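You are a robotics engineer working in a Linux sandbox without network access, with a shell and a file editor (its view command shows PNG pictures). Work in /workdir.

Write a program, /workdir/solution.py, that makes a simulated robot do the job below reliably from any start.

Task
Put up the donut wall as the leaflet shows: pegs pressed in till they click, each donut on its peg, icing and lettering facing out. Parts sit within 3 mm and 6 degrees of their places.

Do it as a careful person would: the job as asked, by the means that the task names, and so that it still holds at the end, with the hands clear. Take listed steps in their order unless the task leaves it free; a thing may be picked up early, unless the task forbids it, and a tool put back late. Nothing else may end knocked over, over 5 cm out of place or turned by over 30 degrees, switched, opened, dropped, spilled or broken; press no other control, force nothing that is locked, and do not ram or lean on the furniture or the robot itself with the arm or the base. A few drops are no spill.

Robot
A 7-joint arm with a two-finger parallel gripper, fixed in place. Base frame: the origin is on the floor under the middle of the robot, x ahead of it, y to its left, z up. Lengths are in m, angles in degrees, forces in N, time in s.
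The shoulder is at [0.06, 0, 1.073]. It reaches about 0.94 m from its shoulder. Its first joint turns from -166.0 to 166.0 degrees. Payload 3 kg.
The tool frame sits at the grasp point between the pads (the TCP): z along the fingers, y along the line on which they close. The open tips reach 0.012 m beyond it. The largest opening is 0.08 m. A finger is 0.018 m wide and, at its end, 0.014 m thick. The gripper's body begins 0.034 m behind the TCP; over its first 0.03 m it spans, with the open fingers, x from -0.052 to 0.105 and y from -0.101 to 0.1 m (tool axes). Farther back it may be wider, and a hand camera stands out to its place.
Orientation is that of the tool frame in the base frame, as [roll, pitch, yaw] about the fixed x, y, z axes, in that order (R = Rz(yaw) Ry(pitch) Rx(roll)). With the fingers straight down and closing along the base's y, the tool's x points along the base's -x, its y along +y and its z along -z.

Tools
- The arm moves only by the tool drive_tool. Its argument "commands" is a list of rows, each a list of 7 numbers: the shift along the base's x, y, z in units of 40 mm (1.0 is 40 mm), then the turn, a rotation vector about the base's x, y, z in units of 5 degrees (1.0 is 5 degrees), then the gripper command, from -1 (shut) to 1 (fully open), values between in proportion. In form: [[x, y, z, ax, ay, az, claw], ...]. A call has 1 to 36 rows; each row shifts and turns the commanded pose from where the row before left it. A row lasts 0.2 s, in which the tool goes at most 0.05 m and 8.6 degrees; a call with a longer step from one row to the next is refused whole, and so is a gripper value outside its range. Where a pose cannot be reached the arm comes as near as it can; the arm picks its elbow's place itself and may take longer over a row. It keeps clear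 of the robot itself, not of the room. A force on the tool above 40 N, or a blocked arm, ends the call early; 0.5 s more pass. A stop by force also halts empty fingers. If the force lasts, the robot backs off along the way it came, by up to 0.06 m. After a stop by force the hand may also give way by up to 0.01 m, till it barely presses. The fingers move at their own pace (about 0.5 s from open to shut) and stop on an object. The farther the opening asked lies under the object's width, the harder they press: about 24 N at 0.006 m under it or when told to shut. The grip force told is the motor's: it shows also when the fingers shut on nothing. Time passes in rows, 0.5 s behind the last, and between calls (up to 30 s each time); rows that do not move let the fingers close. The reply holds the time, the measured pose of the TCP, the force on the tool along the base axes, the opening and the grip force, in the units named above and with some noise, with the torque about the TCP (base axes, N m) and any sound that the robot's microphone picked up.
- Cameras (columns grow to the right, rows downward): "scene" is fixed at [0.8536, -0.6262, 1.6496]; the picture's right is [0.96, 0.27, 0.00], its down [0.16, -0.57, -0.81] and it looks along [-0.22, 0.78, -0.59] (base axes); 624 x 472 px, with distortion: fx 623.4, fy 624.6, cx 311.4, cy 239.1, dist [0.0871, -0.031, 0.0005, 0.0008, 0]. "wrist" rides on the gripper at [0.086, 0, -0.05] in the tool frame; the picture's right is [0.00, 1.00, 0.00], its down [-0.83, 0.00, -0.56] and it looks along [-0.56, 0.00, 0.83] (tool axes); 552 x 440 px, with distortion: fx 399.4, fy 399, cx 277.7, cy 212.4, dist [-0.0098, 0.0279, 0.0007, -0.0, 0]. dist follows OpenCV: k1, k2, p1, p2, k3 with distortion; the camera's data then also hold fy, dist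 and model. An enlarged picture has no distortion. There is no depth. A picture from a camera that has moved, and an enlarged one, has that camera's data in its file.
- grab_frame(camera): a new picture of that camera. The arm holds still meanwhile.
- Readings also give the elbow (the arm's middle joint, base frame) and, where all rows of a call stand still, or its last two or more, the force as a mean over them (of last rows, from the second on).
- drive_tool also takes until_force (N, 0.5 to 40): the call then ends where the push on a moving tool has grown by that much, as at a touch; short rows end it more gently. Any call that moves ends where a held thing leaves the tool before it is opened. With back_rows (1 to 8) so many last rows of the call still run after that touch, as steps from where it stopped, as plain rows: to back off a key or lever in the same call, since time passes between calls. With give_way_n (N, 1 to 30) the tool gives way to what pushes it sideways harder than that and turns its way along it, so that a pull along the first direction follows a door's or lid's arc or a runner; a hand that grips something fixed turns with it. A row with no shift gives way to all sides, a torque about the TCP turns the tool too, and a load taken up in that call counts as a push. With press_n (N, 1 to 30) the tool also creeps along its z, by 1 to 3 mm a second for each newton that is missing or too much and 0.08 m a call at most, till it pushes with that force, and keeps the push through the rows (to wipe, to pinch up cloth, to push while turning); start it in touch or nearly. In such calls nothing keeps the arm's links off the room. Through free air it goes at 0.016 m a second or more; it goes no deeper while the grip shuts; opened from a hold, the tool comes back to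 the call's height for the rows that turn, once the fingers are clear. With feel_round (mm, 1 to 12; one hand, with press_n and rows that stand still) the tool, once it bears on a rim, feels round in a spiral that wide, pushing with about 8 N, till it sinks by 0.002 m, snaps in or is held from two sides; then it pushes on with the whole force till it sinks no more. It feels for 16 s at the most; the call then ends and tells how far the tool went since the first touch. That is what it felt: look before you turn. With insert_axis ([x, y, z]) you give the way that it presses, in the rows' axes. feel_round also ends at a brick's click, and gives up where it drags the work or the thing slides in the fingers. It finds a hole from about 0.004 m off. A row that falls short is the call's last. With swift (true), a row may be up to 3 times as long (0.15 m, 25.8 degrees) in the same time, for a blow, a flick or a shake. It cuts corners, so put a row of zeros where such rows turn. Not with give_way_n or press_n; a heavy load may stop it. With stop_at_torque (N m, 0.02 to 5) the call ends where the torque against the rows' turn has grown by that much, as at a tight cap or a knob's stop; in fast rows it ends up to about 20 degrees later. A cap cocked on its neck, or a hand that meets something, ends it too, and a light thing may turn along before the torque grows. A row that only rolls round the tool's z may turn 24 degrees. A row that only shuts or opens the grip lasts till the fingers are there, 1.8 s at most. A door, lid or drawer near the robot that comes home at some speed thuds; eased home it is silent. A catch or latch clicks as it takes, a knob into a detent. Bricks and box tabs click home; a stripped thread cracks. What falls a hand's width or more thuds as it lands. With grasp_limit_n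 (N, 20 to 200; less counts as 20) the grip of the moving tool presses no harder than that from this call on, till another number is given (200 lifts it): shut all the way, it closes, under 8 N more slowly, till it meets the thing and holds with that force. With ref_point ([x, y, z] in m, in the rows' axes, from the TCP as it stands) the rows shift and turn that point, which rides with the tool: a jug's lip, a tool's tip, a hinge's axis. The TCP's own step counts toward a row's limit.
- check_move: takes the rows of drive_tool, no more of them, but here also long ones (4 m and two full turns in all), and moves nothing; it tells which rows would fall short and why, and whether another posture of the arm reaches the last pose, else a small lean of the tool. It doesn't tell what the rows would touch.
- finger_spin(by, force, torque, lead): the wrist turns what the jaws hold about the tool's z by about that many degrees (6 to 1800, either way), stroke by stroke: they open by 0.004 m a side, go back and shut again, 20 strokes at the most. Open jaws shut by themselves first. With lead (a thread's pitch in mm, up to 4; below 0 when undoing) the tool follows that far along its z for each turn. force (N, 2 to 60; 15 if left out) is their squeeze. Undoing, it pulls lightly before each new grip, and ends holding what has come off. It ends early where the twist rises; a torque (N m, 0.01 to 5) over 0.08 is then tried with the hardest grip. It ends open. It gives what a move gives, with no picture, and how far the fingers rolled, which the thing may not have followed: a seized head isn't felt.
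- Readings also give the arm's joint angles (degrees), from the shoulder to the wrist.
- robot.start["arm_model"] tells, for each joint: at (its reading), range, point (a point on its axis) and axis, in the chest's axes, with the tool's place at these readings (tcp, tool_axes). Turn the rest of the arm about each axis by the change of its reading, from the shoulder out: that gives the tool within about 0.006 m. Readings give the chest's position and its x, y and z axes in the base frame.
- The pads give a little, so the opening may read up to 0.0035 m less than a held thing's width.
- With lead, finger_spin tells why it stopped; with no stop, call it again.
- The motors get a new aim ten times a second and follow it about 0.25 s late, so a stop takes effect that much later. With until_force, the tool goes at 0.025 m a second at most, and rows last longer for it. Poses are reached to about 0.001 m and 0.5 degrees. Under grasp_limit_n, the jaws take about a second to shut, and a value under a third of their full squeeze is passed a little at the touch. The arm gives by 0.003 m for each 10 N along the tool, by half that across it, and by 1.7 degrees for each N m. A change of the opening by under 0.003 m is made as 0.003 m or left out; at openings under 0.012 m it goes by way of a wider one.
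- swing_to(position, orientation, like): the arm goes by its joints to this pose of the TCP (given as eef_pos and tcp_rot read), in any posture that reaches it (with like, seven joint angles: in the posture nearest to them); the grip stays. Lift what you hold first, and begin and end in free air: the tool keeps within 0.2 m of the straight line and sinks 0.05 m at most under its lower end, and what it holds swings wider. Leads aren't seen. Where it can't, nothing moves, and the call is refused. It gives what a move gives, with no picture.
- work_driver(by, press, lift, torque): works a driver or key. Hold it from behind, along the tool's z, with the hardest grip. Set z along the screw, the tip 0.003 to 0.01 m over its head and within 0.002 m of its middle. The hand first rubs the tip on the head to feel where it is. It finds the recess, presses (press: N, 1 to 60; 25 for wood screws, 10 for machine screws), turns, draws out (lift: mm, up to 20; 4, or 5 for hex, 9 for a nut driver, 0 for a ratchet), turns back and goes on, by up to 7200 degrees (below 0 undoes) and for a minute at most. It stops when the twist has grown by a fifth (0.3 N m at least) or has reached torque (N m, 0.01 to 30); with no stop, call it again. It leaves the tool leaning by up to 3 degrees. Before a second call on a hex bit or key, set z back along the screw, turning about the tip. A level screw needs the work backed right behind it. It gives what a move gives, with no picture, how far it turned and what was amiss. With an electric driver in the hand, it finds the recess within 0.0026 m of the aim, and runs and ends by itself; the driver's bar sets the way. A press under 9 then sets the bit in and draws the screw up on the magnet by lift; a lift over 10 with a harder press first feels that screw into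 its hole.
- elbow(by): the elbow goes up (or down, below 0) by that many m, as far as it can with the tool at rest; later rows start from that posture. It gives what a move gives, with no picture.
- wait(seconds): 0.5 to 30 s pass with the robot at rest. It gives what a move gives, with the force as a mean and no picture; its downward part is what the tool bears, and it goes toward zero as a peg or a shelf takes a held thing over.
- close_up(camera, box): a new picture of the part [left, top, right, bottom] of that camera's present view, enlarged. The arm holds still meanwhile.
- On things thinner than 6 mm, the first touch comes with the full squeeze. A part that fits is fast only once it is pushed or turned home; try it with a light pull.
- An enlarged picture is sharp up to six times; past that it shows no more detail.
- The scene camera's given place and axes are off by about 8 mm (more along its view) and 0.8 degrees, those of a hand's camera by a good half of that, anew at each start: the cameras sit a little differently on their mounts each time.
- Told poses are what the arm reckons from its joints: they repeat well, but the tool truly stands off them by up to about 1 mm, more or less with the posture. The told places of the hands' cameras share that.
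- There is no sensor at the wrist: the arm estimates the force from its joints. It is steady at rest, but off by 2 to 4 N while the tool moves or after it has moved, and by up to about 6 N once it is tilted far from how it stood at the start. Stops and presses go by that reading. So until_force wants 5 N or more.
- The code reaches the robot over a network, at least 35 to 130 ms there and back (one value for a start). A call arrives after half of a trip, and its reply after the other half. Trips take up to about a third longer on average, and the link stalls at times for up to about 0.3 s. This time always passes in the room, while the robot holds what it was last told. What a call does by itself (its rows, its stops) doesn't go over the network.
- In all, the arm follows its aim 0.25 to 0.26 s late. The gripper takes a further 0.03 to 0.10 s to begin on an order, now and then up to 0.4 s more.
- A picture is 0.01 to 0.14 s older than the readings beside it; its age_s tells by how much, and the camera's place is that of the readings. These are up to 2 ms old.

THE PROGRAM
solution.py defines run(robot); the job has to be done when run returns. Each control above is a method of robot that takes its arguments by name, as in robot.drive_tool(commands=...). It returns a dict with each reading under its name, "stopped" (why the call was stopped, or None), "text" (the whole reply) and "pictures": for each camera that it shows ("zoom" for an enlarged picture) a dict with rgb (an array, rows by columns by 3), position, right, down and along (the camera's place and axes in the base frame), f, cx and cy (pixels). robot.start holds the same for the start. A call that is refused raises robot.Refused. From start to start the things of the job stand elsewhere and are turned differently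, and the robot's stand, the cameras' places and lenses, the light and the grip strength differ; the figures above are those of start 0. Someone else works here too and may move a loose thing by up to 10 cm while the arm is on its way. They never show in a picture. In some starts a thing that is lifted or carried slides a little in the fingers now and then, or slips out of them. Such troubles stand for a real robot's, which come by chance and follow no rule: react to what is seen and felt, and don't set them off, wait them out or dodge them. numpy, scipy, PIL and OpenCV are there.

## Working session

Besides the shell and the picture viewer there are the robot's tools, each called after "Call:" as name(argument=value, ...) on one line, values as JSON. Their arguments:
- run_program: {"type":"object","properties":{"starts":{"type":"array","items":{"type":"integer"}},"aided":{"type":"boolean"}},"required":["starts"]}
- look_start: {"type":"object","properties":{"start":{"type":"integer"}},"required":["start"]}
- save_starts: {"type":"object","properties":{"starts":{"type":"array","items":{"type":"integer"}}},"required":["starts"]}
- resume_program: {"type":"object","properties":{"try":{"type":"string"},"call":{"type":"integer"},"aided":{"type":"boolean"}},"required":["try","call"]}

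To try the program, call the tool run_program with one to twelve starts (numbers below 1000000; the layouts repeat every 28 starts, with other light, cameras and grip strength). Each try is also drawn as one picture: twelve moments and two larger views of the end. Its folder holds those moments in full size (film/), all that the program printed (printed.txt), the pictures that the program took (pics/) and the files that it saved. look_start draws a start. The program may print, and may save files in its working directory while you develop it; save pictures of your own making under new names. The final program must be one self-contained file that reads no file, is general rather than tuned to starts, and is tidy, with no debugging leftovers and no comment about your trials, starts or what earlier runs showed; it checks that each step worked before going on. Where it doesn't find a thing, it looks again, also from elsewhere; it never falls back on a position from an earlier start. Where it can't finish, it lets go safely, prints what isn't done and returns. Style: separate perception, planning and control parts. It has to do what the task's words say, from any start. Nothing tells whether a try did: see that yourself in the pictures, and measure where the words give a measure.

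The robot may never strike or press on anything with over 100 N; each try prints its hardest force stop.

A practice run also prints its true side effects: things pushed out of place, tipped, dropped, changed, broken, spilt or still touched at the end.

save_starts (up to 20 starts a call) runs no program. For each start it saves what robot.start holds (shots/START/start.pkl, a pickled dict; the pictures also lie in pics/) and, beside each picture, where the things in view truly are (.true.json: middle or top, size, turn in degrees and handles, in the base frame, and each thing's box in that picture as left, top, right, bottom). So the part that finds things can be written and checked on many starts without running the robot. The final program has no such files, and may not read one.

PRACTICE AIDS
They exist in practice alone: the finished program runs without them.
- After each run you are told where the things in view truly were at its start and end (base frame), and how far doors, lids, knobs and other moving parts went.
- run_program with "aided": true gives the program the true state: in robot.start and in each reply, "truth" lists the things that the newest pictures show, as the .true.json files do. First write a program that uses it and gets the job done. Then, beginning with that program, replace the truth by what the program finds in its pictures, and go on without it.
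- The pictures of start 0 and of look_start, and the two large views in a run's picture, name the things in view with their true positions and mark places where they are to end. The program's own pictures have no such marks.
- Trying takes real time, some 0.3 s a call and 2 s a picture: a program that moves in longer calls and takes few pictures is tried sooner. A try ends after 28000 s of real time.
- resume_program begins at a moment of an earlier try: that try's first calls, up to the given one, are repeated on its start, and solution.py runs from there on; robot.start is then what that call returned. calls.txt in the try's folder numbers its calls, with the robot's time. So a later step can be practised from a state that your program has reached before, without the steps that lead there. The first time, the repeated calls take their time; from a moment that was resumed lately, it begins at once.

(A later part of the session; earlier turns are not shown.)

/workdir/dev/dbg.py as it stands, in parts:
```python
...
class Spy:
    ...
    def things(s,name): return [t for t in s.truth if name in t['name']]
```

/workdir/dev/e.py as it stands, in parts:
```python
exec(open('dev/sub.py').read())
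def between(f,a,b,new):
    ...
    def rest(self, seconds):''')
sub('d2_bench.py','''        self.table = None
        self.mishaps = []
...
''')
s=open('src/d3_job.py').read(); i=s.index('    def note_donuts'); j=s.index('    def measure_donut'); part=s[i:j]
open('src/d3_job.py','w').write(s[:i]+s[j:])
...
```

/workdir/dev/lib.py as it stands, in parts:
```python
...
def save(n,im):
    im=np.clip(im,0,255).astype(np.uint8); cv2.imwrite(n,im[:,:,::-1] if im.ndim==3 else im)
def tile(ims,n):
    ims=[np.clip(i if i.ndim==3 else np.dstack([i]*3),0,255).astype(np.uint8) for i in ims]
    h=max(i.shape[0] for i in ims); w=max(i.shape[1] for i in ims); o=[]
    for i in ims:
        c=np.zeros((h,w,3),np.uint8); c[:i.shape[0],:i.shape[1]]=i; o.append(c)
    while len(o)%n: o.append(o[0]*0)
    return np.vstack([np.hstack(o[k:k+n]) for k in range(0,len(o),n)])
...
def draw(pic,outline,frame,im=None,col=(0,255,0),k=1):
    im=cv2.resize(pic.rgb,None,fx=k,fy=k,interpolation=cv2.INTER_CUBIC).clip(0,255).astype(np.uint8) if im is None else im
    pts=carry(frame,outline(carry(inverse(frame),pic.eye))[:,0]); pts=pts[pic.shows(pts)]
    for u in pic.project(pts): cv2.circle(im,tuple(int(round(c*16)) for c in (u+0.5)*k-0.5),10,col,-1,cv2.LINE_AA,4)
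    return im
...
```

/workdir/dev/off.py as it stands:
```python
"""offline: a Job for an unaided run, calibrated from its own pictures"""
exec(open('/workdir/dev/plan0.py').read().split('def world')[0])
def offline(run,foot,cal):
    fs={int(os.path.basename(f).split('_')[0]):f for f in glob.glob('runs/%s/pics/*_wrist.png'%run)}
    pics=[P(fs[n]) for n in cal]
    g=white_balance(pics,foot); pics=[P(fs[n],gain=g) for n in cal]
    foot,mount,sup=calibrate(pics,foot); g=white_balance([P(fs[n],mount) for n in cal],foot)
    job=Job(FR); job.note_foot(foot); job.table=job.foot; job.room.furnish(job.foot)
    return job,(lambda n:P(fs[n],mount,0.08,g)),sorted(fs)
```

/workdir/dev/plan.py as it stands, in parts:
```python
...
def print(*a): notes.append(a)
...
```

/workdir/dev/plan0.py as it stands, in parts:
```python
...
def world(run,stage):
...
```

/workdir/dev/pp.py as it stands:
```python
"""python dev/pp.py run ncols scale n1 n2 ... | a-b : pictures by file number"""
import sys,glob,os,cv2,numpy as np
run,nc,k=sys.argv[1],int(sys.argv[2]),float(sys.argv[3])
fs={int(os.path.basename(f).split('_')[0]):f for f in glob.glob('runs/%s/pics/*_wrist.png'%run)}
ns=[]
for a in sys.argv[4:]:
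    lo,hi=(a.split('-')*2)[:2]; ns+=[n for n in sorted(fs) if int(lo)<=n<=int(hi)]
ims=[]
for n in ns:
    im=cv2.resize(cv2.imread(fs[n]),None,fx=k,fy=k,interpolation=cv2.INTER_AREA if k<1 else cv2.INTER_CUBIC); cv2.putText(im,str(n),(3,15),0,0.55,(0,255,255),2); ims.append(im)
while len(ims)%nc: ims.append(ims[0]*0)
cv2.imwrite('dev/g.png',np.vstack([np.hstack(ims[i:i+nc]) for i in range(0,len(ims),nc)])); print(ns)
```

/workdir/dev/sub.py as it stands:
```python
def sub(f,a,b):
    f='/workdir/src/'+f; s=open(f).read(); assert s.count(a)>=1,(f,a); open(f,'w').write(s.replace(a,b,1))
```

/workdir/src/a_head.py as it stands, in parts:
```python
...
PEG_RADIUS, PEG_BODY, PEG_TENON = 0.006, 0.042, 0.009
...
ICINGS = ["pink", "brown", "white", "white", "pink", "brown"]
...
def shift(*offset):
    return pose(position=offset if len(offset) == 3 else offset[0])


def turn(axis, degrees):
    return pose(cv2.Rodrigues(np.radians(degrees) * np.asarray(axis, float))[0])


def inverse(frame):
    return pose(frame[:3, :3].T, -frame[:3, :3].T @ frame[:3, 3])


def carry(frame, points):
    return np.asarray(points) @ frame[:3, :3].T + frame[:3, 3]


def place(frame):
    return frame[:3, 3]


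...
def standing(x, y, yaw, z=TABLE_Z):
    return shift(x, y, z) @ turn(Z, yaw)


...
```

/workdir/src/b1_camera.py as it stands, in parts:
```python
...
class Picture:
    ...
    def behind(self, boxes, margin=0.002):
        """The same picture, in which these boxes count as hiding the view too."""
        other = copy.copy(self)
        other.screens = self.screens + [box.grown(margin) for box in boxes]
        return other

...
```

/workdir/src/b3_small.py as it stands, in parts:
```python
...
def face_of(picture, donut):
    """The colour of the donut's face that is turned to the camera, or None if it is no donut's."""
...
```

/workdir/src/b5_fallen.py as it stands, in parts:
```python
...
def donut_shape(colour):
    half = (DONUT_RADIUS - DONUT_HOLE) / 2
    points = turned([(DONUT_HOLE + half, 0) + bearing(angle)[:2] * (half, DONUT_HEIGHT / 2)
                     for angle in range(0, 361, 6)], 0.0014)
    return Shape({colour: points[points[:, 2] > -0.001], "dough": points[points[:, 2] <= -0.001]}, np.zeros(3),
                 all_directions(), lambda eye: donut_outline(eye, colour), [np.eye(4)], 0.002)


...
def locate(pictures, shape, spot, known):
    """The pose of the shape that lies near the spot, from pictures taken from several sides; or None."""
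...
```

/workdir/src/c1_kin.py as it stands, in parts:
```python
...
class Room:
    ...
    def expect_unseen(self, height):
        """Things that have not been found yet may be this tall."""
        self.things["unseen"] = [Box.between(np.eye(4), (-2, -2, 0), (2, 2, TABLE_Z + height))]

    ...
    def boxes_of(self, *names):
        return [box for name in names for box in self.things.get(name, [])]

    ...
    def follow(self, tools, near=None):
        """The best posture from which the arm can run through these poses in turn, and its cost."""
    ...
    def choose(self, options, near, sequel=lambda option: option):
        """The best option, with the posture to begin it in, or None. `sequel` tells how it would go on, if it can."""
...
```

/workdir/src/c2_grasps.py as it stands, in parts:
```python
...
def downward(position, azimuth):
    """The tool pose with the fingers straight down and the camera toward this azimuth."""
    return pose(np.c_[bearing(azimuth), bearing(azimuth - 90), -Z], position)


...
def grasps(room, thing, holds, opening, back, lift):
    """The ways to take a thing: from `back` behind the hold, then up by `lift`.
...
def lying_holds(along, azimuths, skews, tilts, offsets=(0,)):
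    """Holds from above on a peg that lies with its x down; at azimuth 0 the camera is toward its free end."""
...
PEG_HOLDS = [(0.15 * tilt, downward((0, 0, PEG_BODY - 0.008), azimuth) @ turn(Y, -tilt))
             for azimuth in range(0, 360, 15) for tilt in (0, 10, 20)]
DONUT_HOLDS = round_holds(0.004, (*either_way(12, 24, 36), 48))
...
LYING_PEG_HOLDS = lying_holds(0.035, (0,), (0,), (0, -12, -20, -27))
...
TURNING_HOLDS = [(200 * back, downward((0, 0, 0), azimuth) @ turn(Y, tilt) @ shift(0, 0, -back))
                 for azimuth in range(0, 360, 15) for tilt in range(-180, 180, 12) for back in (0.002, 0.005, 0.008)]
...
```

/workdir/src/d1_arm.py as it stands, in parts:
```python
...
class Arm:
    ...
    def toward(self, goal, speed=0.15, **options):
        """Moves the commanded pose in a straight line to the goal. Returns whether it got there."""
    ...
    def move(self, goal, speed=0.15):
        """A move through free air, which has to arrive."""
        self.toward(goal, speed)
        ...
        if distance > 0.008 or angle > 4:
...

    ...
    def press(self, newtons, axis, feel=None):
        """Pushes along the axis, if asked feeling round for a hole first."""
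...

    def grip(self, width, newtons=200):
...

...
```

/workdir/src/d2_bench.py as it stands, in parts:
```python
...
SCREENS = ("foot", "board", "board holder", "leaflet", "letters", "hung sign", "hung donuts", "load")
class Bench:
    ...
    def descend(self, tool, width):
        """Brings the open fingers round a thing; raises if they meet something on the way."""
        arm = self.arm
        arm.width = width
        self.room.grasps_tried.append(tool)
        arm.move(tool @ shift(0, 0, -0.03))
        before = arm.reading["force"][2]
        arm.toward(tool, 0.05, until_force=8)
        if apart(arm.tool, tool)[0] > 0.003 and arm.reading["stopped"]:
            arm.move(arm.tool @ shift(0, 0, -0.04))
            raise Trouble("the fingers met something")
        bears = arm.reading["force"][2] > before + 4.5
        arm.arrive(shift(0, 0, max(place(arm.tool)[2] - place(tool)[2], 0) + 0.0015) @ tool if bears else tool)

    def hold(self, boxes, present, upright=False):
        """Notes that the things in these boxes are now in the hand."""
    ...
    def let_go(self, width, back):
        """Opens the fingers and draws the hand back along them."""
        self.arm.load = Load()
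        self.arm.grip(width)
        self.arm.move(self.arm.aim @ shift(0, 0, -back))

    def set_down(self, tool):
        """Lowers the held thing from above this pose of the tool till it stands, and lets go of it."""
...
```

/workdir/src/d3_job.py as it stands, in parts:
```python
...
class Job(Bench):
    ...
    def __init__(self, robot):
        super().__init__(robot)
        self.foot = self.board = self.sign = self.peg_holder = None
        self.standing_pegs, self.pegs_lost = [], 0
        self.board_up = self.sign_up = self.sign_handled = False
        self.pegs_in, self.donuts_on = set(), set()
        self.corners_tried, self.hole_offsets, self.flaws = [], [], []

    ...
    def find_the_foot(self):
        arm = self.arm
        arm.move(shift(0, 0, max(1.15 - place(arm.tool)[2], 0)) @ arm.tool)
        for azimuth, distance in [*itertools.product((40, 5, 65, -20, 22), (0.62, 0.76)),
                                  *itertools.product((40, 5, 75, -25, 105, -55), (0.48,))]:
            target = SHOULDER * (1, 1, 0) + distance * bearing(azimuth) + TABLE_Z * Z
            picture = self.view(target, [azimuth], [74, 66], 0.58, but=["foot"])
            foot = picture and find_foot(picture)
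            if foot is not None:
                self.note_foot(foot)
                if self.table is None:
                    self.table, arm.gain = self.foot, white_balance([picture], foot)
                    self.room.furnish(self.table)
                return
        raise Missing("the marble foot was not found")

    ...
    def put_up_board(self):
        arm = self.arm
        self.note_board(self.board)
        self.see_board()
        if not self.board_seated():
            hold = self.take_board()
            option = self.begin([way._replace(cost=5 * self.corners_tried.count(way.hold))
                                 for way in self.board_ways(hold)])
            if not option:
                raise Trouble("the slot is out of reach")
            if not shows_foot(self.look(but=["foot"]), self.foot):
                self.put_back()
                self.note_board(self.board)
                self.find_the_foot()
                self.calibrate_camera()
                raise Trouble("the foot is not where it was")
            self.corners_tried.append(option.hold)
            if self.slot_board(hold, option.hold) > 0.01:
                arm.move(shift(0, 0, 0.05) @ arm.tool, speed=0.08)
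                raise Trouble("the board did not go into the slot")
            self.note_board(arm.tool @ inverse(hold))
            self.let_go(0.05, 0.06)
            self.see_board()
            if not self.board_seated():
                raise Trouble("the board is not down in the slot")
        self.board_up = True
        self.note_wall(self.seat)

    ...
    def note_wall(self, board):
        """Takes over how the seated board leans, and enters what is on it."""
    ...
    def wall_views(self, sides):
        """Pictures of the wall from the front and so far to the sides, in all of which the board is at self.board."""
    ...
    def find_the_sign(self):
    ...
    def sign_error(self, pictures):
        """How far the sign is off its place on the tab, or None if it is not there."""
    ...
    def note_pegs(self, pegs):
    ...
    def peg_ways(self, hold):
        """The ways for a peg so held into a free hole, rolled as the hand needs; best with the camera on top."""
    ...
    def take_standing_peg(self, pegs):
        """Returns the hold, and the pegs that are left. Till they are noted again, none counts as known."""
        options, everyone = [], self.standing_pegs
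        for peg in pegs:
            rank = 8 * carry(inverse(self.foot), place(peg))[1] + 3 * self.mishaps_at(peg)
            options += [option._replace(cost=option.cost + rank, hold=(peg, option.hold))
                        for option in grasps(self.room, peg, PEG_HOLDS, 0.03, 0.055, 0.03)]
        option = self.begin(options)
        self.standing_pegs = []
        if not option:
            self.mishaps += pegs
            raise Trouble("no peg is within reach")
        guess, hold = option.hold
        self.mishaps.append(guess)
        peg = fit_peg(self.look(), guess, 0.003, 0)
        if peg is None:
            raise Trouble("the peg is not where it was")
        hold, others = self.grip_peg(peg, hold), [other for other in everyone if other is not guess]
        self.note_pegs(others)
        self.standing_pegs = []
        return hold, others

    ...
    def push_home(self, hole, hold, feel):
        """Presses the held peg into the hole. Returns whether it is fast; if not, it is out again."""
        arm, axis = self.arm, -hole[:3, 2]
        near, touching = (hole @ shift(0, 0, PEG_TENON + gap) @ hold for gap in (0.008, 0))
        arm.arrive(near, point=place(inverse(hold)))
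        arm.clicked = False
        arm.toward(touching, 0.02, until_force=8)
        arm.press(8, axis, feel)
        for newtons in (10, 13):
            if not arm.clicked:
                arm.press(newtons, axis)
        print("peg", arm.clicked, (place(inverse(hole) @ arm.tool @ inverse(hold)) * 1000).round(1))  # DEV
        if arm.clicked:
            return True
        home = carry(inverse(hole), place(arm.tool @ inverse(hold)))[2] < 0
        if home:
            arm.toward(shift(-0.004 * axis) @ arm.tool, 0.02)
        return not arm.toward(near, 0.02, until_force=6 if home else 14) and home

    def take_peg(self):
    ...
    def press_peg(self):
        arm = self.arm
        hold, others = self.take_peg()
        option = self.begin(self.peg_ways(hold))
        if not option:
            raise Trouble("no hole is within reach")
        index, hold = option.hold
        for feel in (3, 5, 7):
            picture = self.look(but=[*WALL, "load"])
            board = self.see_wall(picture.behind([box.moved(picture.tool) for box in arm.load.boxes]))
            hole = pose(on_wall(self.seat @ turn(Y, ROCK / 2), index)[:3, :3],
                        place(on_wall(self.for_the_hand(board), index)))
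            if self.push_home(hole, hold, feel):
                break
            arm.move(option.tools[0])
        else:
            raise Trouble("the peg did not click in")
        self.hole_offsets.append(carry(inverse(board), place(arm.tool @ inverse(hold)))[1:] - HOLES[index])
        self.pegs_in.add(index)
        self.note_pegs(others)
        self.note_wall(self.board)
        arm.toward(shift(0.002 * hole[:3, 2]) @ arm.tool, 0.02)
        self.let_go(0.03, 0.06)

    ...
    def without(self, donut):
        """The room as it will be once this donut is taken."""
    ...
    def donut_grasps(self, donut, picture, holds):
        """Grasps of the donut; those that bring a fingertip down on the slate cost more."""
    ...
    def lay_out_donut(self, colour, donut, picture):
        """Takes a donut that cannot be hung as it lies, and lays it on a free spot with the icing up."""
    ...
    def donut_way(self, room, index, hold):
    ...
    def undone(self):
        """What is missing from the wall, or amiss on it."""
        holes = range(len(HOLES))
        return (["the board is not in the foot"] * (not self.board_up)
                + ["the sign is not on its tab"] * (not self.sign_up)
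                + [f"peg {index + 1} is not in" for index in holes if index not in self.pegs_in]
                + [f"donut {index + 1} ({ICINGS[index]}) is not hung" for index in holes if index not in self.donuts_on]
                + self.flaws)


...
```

```bash
cd /workdir && cat > dev/t106.py <<'EOF'
exec(open('/workdir/dev/off.py').read())
job,pic,ns=offline('031_start106',standing(0.828,-0.165,0),[13,16,18,22,26])
job.board_up=job.sign_up=True; job.pegs_in=set(range(6)); job.donuts_on={0,1,2}; job.note_wall(job.seat); job.room.expect_unseen(0.022)
job.peg_holder=standing(0.693,0.121,15); job.note_pegs([])
pt=np.array([0.739,-0.162,0.764]); foot,=job.room.things['foot']; known=job.room.boxes_of('hung pegs','hung donuts')
scr=lambda p:p.behind([b for n in SCREENS for b in job.room.things.get(n,[])],0.003)
for group in ((991,996,999),(1167,1170),):
    close=[scr(pic(n)) for n in group]
    d=locate(close,donut_shape('white'),pt+(0.005,0.005,0),known); print(d[:3,2],np.degrees(np.arccos(d[2,2])),face_of(close[0],d))
    save('dev/g.png',tile([draw(p,donut_shape('white').outline,d) for p in close],3))
for on in ({0,1,2},{0,1,2,4,5}):
    job.donuts_on=on; job.note_wall(job.seat)
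    opts=job.donut_grasps(d,close[0],DONUT_HOLDS); print('direct',len(opts))
    for index in (2,3):
        room=job.without(d); o=room.choose(opts,job.arm.joints,lambda o: room.choose(job.donut_way(room,index,o.hold),o.joints)); print(index,o and (o.cost,o.tools[1].round(2)))
    opts=job.donut_grasps(d,close[0],TURNING_HOLDS); print('turning',len(opts), sum(np.isfinite(job.room.follow(o.tools)[1]) for o in opts))
    table=scr(pic(1271)); job.see_table=lambda:table; job.take_donut=lambda *a:print('take',a[2].cost,a[2].tools[1].round(2)) or 1/0
    try: job.lay_out_donut('white',d,close[0])
    except (Trouble,ZeroDivisionError) as e: print(e)
EOF
python dev/t106.py
```

```text
located [ 0.7298 -0.1661  0.7669] [(np.float64(0.87), np.float64(0.49))]
[-0.9997  0.0066  0.0244] 88.6041927561069 white
located [ 0.7298 -0.1652  0.7657] [(np.float64(0.81), np.float64(0.59))]
[-0.9998 -0.0145  0.0128] 89.26382000128963 white
direct 2
2 (np.float64(2.16), array([[ 0.6 ,  0.01,  0.8 ,  0.72],
       [-0.05, -1.  ,  0.06, -0.17],
       [ 0.8 , -0.08, -0.6 ,  0.77],
       [ 0.  ,  0.  ,  0.  ,  1.  ]]))
3 None
turning 29 29
lay out 1.3420006936699709 [-0.5878  0.     -0.809   0.0016] [0.2588 0.     0.9659 0.0191]
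take 1.3420006936699709 [[ 0.6   0.01  0.8   0.73]
 [-0.05 -1.    0.06 -0.17]
 [ 0.8  -0.08 -0.6   0.77]
 [ 0.    0.    0.    1.  ]]
division by zero
direct 2
2 (np.float64(2.16), array([[ 0.6 ,  0.01,  0.8 ,  0.72],
       [-0.05, -1.  ,  0.06, -0.17],
       [ 0.8 , -0.08, -0.6 ,  0.77],
       [ 0.  ,  0.  ,  0.  ,  1.  ]]))
3 None
turning 29 29
lay out 1.3420006936699709 [-0.5878  0.     -0.809   0.0016] [0.2588 0.     0.9659 0.0191]
take 1.3420006936699709 [[ 0.6   0.01  0.8   0.73]
 [-0.05 -1.    0.06 -0.17]
 [ 0.8  -0.08 -0.6   0.77]
 [ 0.    0.    0.    1.  ]]
division by zero
```

```bash
cd /workdir && python - <<'EOF'
s=open('dev/t106.py').read()
s=s.replace("((991,996,999),(1167,1170),)","((1307,1418,1821),)")
open('dev/t106.py','w').write(s)
EOF
python dev/t106.py; python dev/pp.py 031_start106 6 0.38 1150-1310
```

```text
located [ 0.7389 -0.1623  0.7659] [(np.float64(0.73), np.float64(0.42))]
[-0.8643  0.0503  0.5004] 59.97030868712755 white
direct 5
2 (np.float64(2.7736208621270007), array([[ 0.66,  0.09,  0.74,  0.73],
       [ 0.24, -0.96, -0.1 , -0.16],
       [ 0.71,  0.25, -0.66,  0.77],
       [ 0.  ,  0.  ,  0.  ,  1.  ]]))
3 (np.float64(2.071902625952708), array([[ 0.5 ,  0.09,  0.86,  0.74],
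       [ 0.26, -0.96, -0.05, -0.16],
       [ 0.83,  0.25, -0.5 ,  0.77],
       [ 0.  ,  0.  ,  0.  ,  1.  ]]))
turning 12 12
lay out 2.1662184025401605 [-0.2079  0.     -0.9781  0.0078] [0.     0.     1.     0.0121]
take 2.1662184025401605 [[ 0.67 -0.04  0.74  0.73]
 [-0.01 -1.   -0.05 -0.16]
 [ 0.74  0.03 -0.67  0.77]
 [ 0.    0.    0.    1.  ]]
division by zero
direct 5
2 (np.float64(2.7736208621270007), array([[ 0.66,  0.09,  0.74,  0.73],
       [ 0.24, -0.96, -0.1 , -0.16],
       [ 0.71,  0.25, -0.66,  0.77],
       [ 0.  ,  0.  ,  0.  ,  1.  ]]))
3 (np.float64(2.071902625952708), array([[ 0.5 ,  0.09,  0.86,  0.74],
       [ 0.26, -0.96, -0.05, -0.16],
       [ 0.83,  0.25, -0.5 ,  0.77],
       [ 0.  ,  0.  ,  0.  ,  1.  ]]))
turning 12 12
lay out 2.1662184025401605 [-0.2079  0.     -0.9781  0.0078] [0.     0.     1.     0.0121]
take 2.1662184025401605 [[ 0.67 -0.04  0.74  0.73]
 [-0.01 -1.   -0.05 -0.16]
 [ 0.74  0.03 -0.67  0.77]
 [ 0.    0.    0.    1.  ]]
division by zero
[1150, 1153, 1158, 1161, 1164, 1167, 1170, 1173, 1175, 1177, 1189, 1195, 1200, 1203, 1207, 1209, 1211, 1221, 1228, 1239, 1241, 1243, 1245, 1255, 1261, 1264, 1267, 1271, 1273, 1275, 1279, 1297, 1300, 1302, 1307]
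```

View /workdir/dev/g.png

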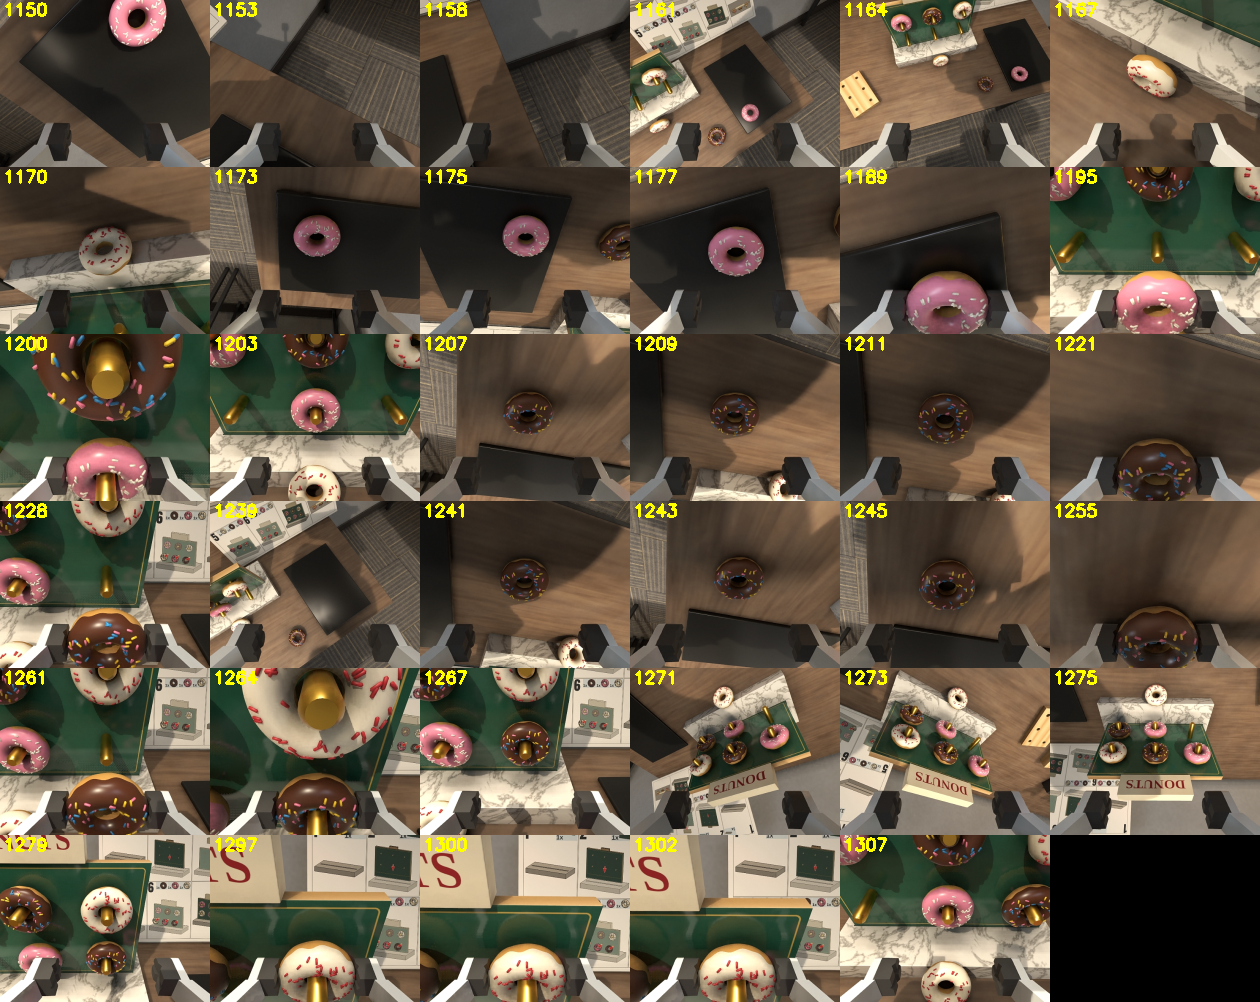

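```bash
cd /workdir && python dev/pp.py 031_start106 6 0.38 36-140; sed -n 30,125p runs/031_start106/calls.txt | awk '{printf "%s:%s:%s ", $1,$2,substr($4,1,5)}'
```

```text
[46, 68, 81, 97, 102, 105, 129, 132, 136, 140]
30:48.1:drive 31:50.3:drive 32:51.1:drive 33:52.1:drive 34:54.1:drive 35:56.1:swing 36:57.5:swing 37:57.5:grab_ 38:60.4:drive 39:62.6:drive 40:64.4:drive 41:66.2:drive 42:67.2:drive 43:69.5:drive 44:71.5:drive 45:72.7:swing 46:75.0:swing 47:76.0:swing 48:76.8:drive 49:77.5:drive 50:81.7:drive 51:82.7:drive 52:84.5:drive 53:87.1:swing 54:87.2:grab_ 55:90.1:swing 56:91.4:drive 57:93.6:drive 58:94.4:drive 59:95.6:drive 60:97.6:drive 61:99.4:swing 62:100.7:swing 63:102.0:swing 64:102.1:grab_ 65:104.9:drive 66:107.1:drive 67:108.9:drive 68:110.9:drive 69:112.7:drive 70:114.9:drive 71:117.3:drive 72:118.3:drive 73:120.2:drive 74:122.0:drive 75:123.0:drive 76:125.9:swing 77:126.0:grab_ 78:128.2:swing 79:129.5:swing 80:130.4:swing 81:130.5:grab_ 82:132.6:swing 83:134.2:swing 84:134.4:grab_ 85:135.4:drive 86:137.5:drive 87:138.3:drive 88:139.3:drive 89:141.1:drive 90:142.9:swing 91:146.8:swing 92:148.0:swing 93:149.0:drive 94:149.9:drive 95:150.7:drive 96:152.4:drive 97:160.3:drive 98:163.4:drive 99:164.4:drive 100:166.1:drive 101:167.9:swing 102:169.6:swing 103:170.9:swing 104:171.0:grab_ 105:174.9:swing 106:176.1:swing 107:176.2:grab_ 108:177.8:swing 109:180.4:swing 110:180.5:grab_ 111:182.2:swing 112:184.9:swing 113:185.9:swing 114:186.0:grab_ 115:188.6:swing 116:190.3:swing 117:190.4:grab_ 118:192.2:swing 119:193.5:swing 120:193.6:grab_ 121:194.7:swing 122:197.3:swing 123:197.3:grab_ 124:201.1:swing 125:201.2:grab_ 
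```

View /workdir/dev/g.png

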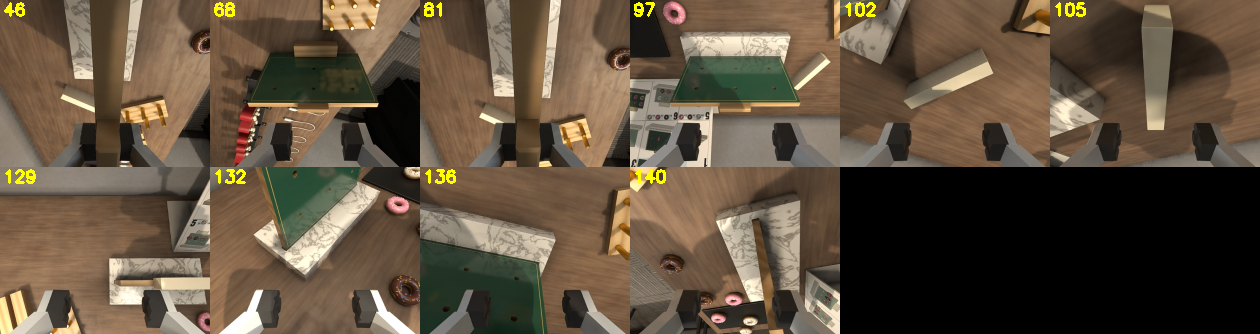

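```bash
cd /workdir && python - <<'EOF'
exec(open('dev/sub.py').read())
sub('d3_job.py','''        arm.move(shift(0, 0, max(1.15 - place(arm.tool)[2], 0)) @ arm.tool)
''','''        arm.toward(shift(0, 0, max(1.15 - place(arm.tool)[2], 0)) @ arm.tool)
''')
sub('d2_bench.py','''        self.arm.grip(width)
        self.arm.move(self.arm.aim @ shift(0, 0, -back))
''','''        self.arm.grip(width)
        with contextlib.suppress(Trouble):
            self.arm.move(self.arm.aim @ shift(0, 0, -back))
''')
sub('d3_job.py','''        arm = self.arm
        self.find_the_sign()
''','''        if self.sign_up:
            return
        arm = self.arm
        self.find_the_sign()
''')
sub('d3_job.py','''        self.let_go(0.05, 0.06)
        self.sign_error(self.wall_views([0]))
''','''        self.let_go(0.05, 0.06)
        self.sign_error(self.wall_views([0]))
''')
sub('d3_job.py','''        """Presses the held peg into the hole. Returns whether it is fast; if not, it is out again."""''',
'''        """Presses the held peg into the hole till it clicks. Returns whether it stays; if not, it is out again."""''')
sub('d3_job.py','''        arm.press(8, axis, feel)
        for newtons in (10, 13):
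            if not arm.clicked:
                arm.press(newtons, axis)
''','''        for newtons, spiral in ((8, feel), (10, None), (13, None), (13, 2), (16, None)):
            if not arm.clicked:
                arm.press(newtons, axis, spiral)
''')
sub('d3_job.py','''        home = carry(inverse(hole), place(arm.tool @ inverse(hold)))[2] < 0
        if home:
            arm.toward(shift(-0.004 * axis) @ arm.tool, 0.02)
        return not arm.toward(near, 0.02, until_force=6 if home else 14) and home
''','''        arm.toward(shift(-0.005 * axis) @ arm.tool, 0.02)
        if arm.toward(near, 0.02, until_force=10):
            return False
        arm.press(13, axis)
        arm.press(18, axis, 2)
        return arm.clicked or carry(inverse(hole), place(arm.tool @ inverse(hold)))[2] < 0
''')
sub('d3_job.py','''        self.pegs_in.add(index)
''','''        self.pegs_in.add(index)
        self.silent_pegs += [index] * (not arm.clicked)
''')
sub('d3_job.py','''        self.standing_pegs, self.pegs_lost = [], 0
''','''        self.standing_pegs, self.silent_pegs, self.pegs_lost = [], [], 0
''')
sub('d3_job.py','''                + [f"donut {index + 1} ({ICINGS''','''                + [f"peg {index + 1} did not click" for index in self.silent_pegs]
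                + [f"donut {index + 1} ({ICINGS''')
sub('d3_job.py','''        options, everyone = [], self.standing_pegs
''','''        options, everyone = [], self.standing_pegs
        holds = [item for holds in PEG_HOLDS if self.room.choose(self.peg_ways(holds[0][1]), None) for item in holds]
''')
sub('d3_job.py','''grasps(self.room, peg, PEG_HOLDS, 0.03, 0.055, 0.03)]''','''grasps(self.room, peg, holds, 0.03, 0.055, 0.03)]''')
EOF
grep -n "PEG_HOLDS" src/*.py; grep -n "hole is within" runs/0*/log.txt | head
```

```text
src/c2_grasps.py:97:PEG_HOLDS = [(0.15 * tilt, downward((0, 0, PEG_BODY - 0.008), azimuth) @ turn(Y, -tilt))
src/c2_grasps.py:107:LYING_PEG_HOLDS = lying_holds(0.035, (0,), (0,), (0, -12, -20, -27))
src/d3_job.py:372:        holds = [item for holds in PEG_HOLDS if self.room.choose(self.peg_ways(holds[0][1]), None) for item in holds]
src/d3_job.py:395:        return room.choose_first(grasps(room, peg, PEG_HOLDS + LYING_PEG_HOLDS, 0.03, 0.055, 0.03), self.arm.joints,
```

```bash
cd /workdir && python dev/pp.py 031_start103 8 0.28 90-480
```

```text
[105, 108, 111, 113, 127, 139, 151, 163, 174, 187, 200, 213, 226, 239, 250, 254, 266, 268, 280, 282, 284, 287, 290, 292, 304, 314, 316, 318, 329, 335, 342, 346, 351, 353, 355, 357, 368, 374, 381, 385, 389, 391, 393, 404, 410, 413, 416, 420, 422, 424, 426, 429, 431, 441, 447, 453, 456, 459, 463, 465, 475]
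```

View /workdir/dev/g.png

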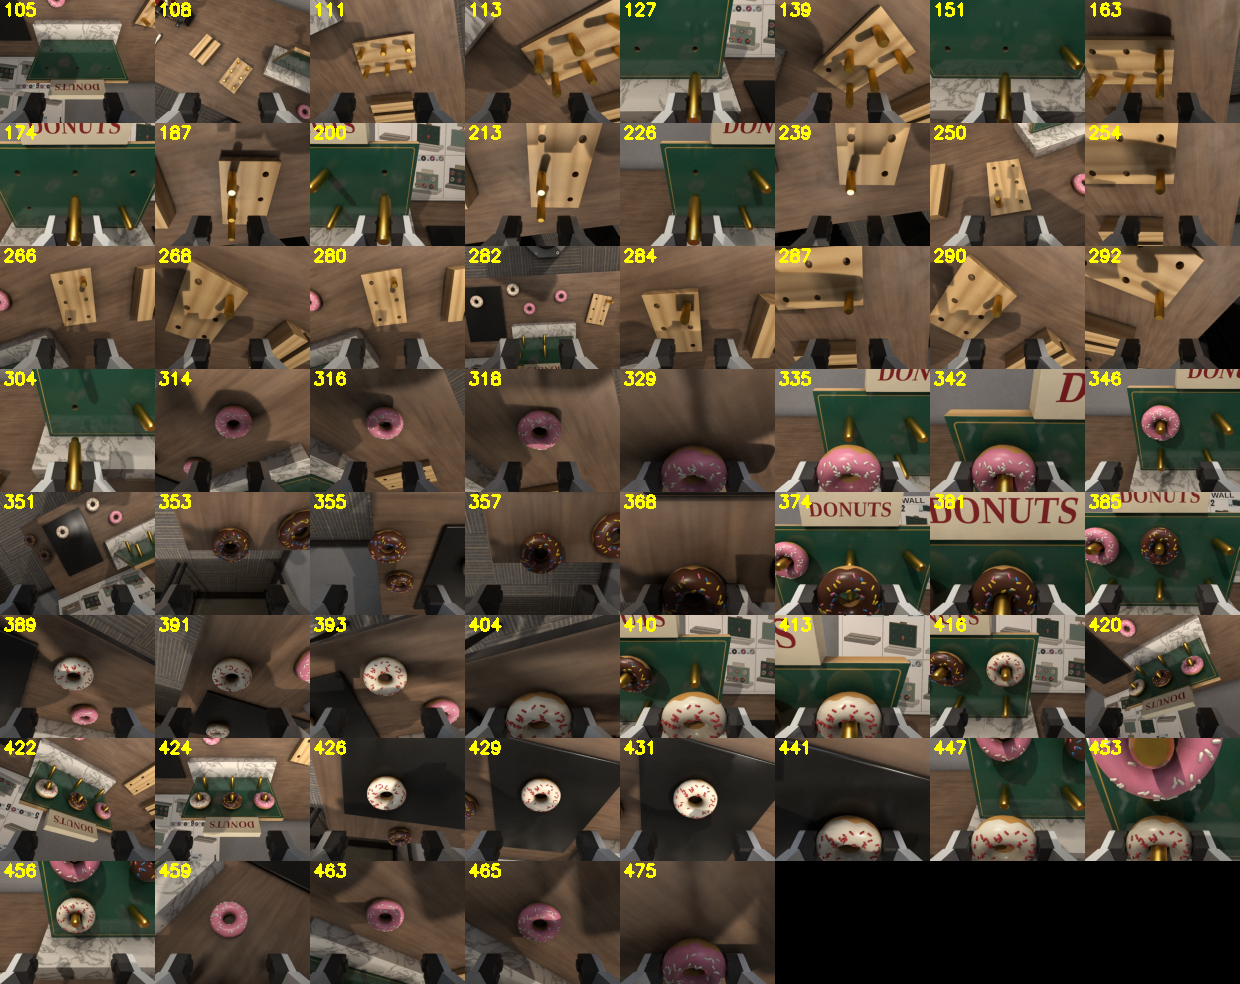

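```bash
cd /workdir && python - <<'EOF'
exec(open('dev/sub.py').read())
sub('c2_grasps.py','''PEG_HOLDS = [(0.15 * tilt, downward((0, 0, PEG_BODY - 0.008), azimuth) @ turn(Y, -tilt))
             for azimuth in range(0, 360, 15) for tilt in (0, 10, 20)]
''','''PEG_HOLDS_BY_TILT = [[(0.15 * tilt, downward((0, 0, PEG_BODY - 0.008), azimuth) @ turn(Y, -tilt))
                      for azimuth in range(0, 360, 15)] for tilt in (0, 10, 20)]
''')
sub('c2_grasps.py','''LYING_PEG_HOLDS = lying_holds(0.035, (0,), (0,), (0, -12, -20, -27))''','''FALLEN_PEG_HOLDS = sum(PEG_HOLDS_BY_TILT, lying_holds(0.035, (0,), (0,), (0, -12, -20, -27)))''')
sub('d3_job.py','''PEG_HOLDS + LYING_PEG_HOLDS''','''FALLEN_PEG_HOLDS''')
sub('d3_job.py','''        holds = [item for holds in PEG_HOLDS if self.room.choose(self.peg_ways(holds[0][1]), None) for item in holds]
''','''        holds = sum((holds for holds in PEG_HOLDS_BY_TILT if self.room.choose(self.peg_ways(holds[0][1]), None)), [])
''')
EOF
cat > dev/t103.py <<'EOF'
exec(open('/workdir/dev/plan0.py').read())
for run in sorted(glob.glob('runs/02[67]_*')):
    if not os.path.exists(run+'/state.json'): continue
    job,pic=world(run,1); out=[]
    for pegs in (set(),{0,1,2,4,5}):
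        job.pegs_in=pegs; job.note_wall(job.seat); t=time.time()
        out.append(([(lambda o:o and o.hold[0])(job.room.choose(job.peg_ways(h[0][1]),None)) for h in PEG_HOLDS_BY_TILT],round(time.time()-t,1)))
    print(run[-11:],out)
EOF
python dev/t103.py; sh mk.sh; cat dev/score.py
```

```text
026_start23 [([5, 5, 5], 0.3), ([3, 3, 3], 0.1)]
026_start25 [([5, 5, 5], 0.3), ([3, 3, 3], 0.1)]
026_start26 [([5, 5, 4], 0.3), ([3, 3, 3], 0.1)]
026_start27 [([5, 5, 5], 0.3), ([3, 3, 3], 0.1)]
026_start40 [([5, 5, 4], 0.3), ([3, 3, 3], 0.1)]
026_start43 [([5, 5, 5], 0.3), ([3, 3, 3], 0.1)]
026_start45 [([5, 5, 5], 0.3), ([3, 3, 3], 0.1)]
026_start46 [([5, 5, 5], 0.3), ([3, 3, 3], 0.1)]
026_start49 [([5, 5, 5], 0.3), ([3, 3, 3], 0.1)]
026_start50 [([5, 5, 5], 0.2), ([3, 3, 3], 0.1)]
026_start55 [([5, 5, 5], 0.3), ([3, 3, 3], 0.1)]
027_start24 [([5, 3, 4], 0.3), ([3, 3, 3], 0.1)]
027_start43 [([5, 5, 4], 0.3), ([3, 3, 3], 0.1)]
027_start46 [([5, 5, 5], 0.3), ([3, 3, 3], 0.2)]
027_start51 [([5, 5, 5], 0.3), ([3, 3, 3], 0.1)]
027_start54 [([5, 5, 4], 0.4), ([3, 3, 3], 0.1)]
027_start56 [([5, 5, 5], 0.3), ([3, 3, 3], 0.1)]
027_start57 [([5, 5, 5], 0.3), ([3, 3, 3], 0.1)]
027_start58 [([5, 5, 5], 0.3), ([3, 3, 3], 0.1)]
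027_start59 [([5, 5, 5], 0.2), ([3, 3, 3], 0.1)]
027_start60 [([5, 5, 5], 0.3), ([3, 3, 3], 0.1)]
027_start61 [([5, 5, 5], 0.3), ([3, 3, 3], 0.2)]
027_start62 [([5, 5, 5], 0.3), ([3, 3, 3], 0.2)]
exec(open('/workdir/dev/lib.py').read())
# errors of all parts from the last known truth
for r in sys.argv[1:]:
    I=shots(r); T=I[-1]['truth']+[t for t in I[-2]['truth']]
    def get(n): return [t for t in T if n in t['name']]
    f=get('marble foot')[0]; foot=np.array(json.load(open(r+'/state.json'))['foot'])
    yaw=heading(foot[:,0]); F=standing(*f['centre'][:2],yaw); seat=F@shift(SLOT_X,0,0.008)
    loc=lambda t,fr: carry(inverse(fr),np.array(t['centre']))*1000
    b=get('peg board')[0]; s='%s foot moved %.1f | board %s tilt %d'%(r.split('/')[-1],apart(F,foot)[0]*1000,(loc(b,seat)-(0,0,108)).round(0),b['tilt'])
    sg=get('donut sign'); s+=' | sign %s t%d'%((loc(sg[0],seat)-(0,0,221)).round(0),sg[0]['tilt']) if sg else ' no sign'
    print(s); o=''
    for k in range(6):
        home=on_wall(seat,k,DONUT_STANDOFF)
        G=[t for t in get('donut peg') if apart(shift(t['centre']),home)[0]<0.015]; D=[t for t in get('ring') if apart(shift(t['centre']),home)[0]<0.025]
        if not G: o+=' [%d NO PEG]'%k; continue
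        if not D: o+=' [%d NO DONUT]'%k; continue
        d=loc(D[0],home)-loc(G[0],home); ty=(D[0]['yaw']-heading(seat[:,1])+90)%180-90
        o+=' [%s p%d d%d y%.0f out%.1f z%.1f]'%('' if ICINGS[k] in D[0]['name'] else 'WRONG',G[0]['tilt'],D[0]['tilt'],ty,d[2],d[0])
    print('   ',o)
```

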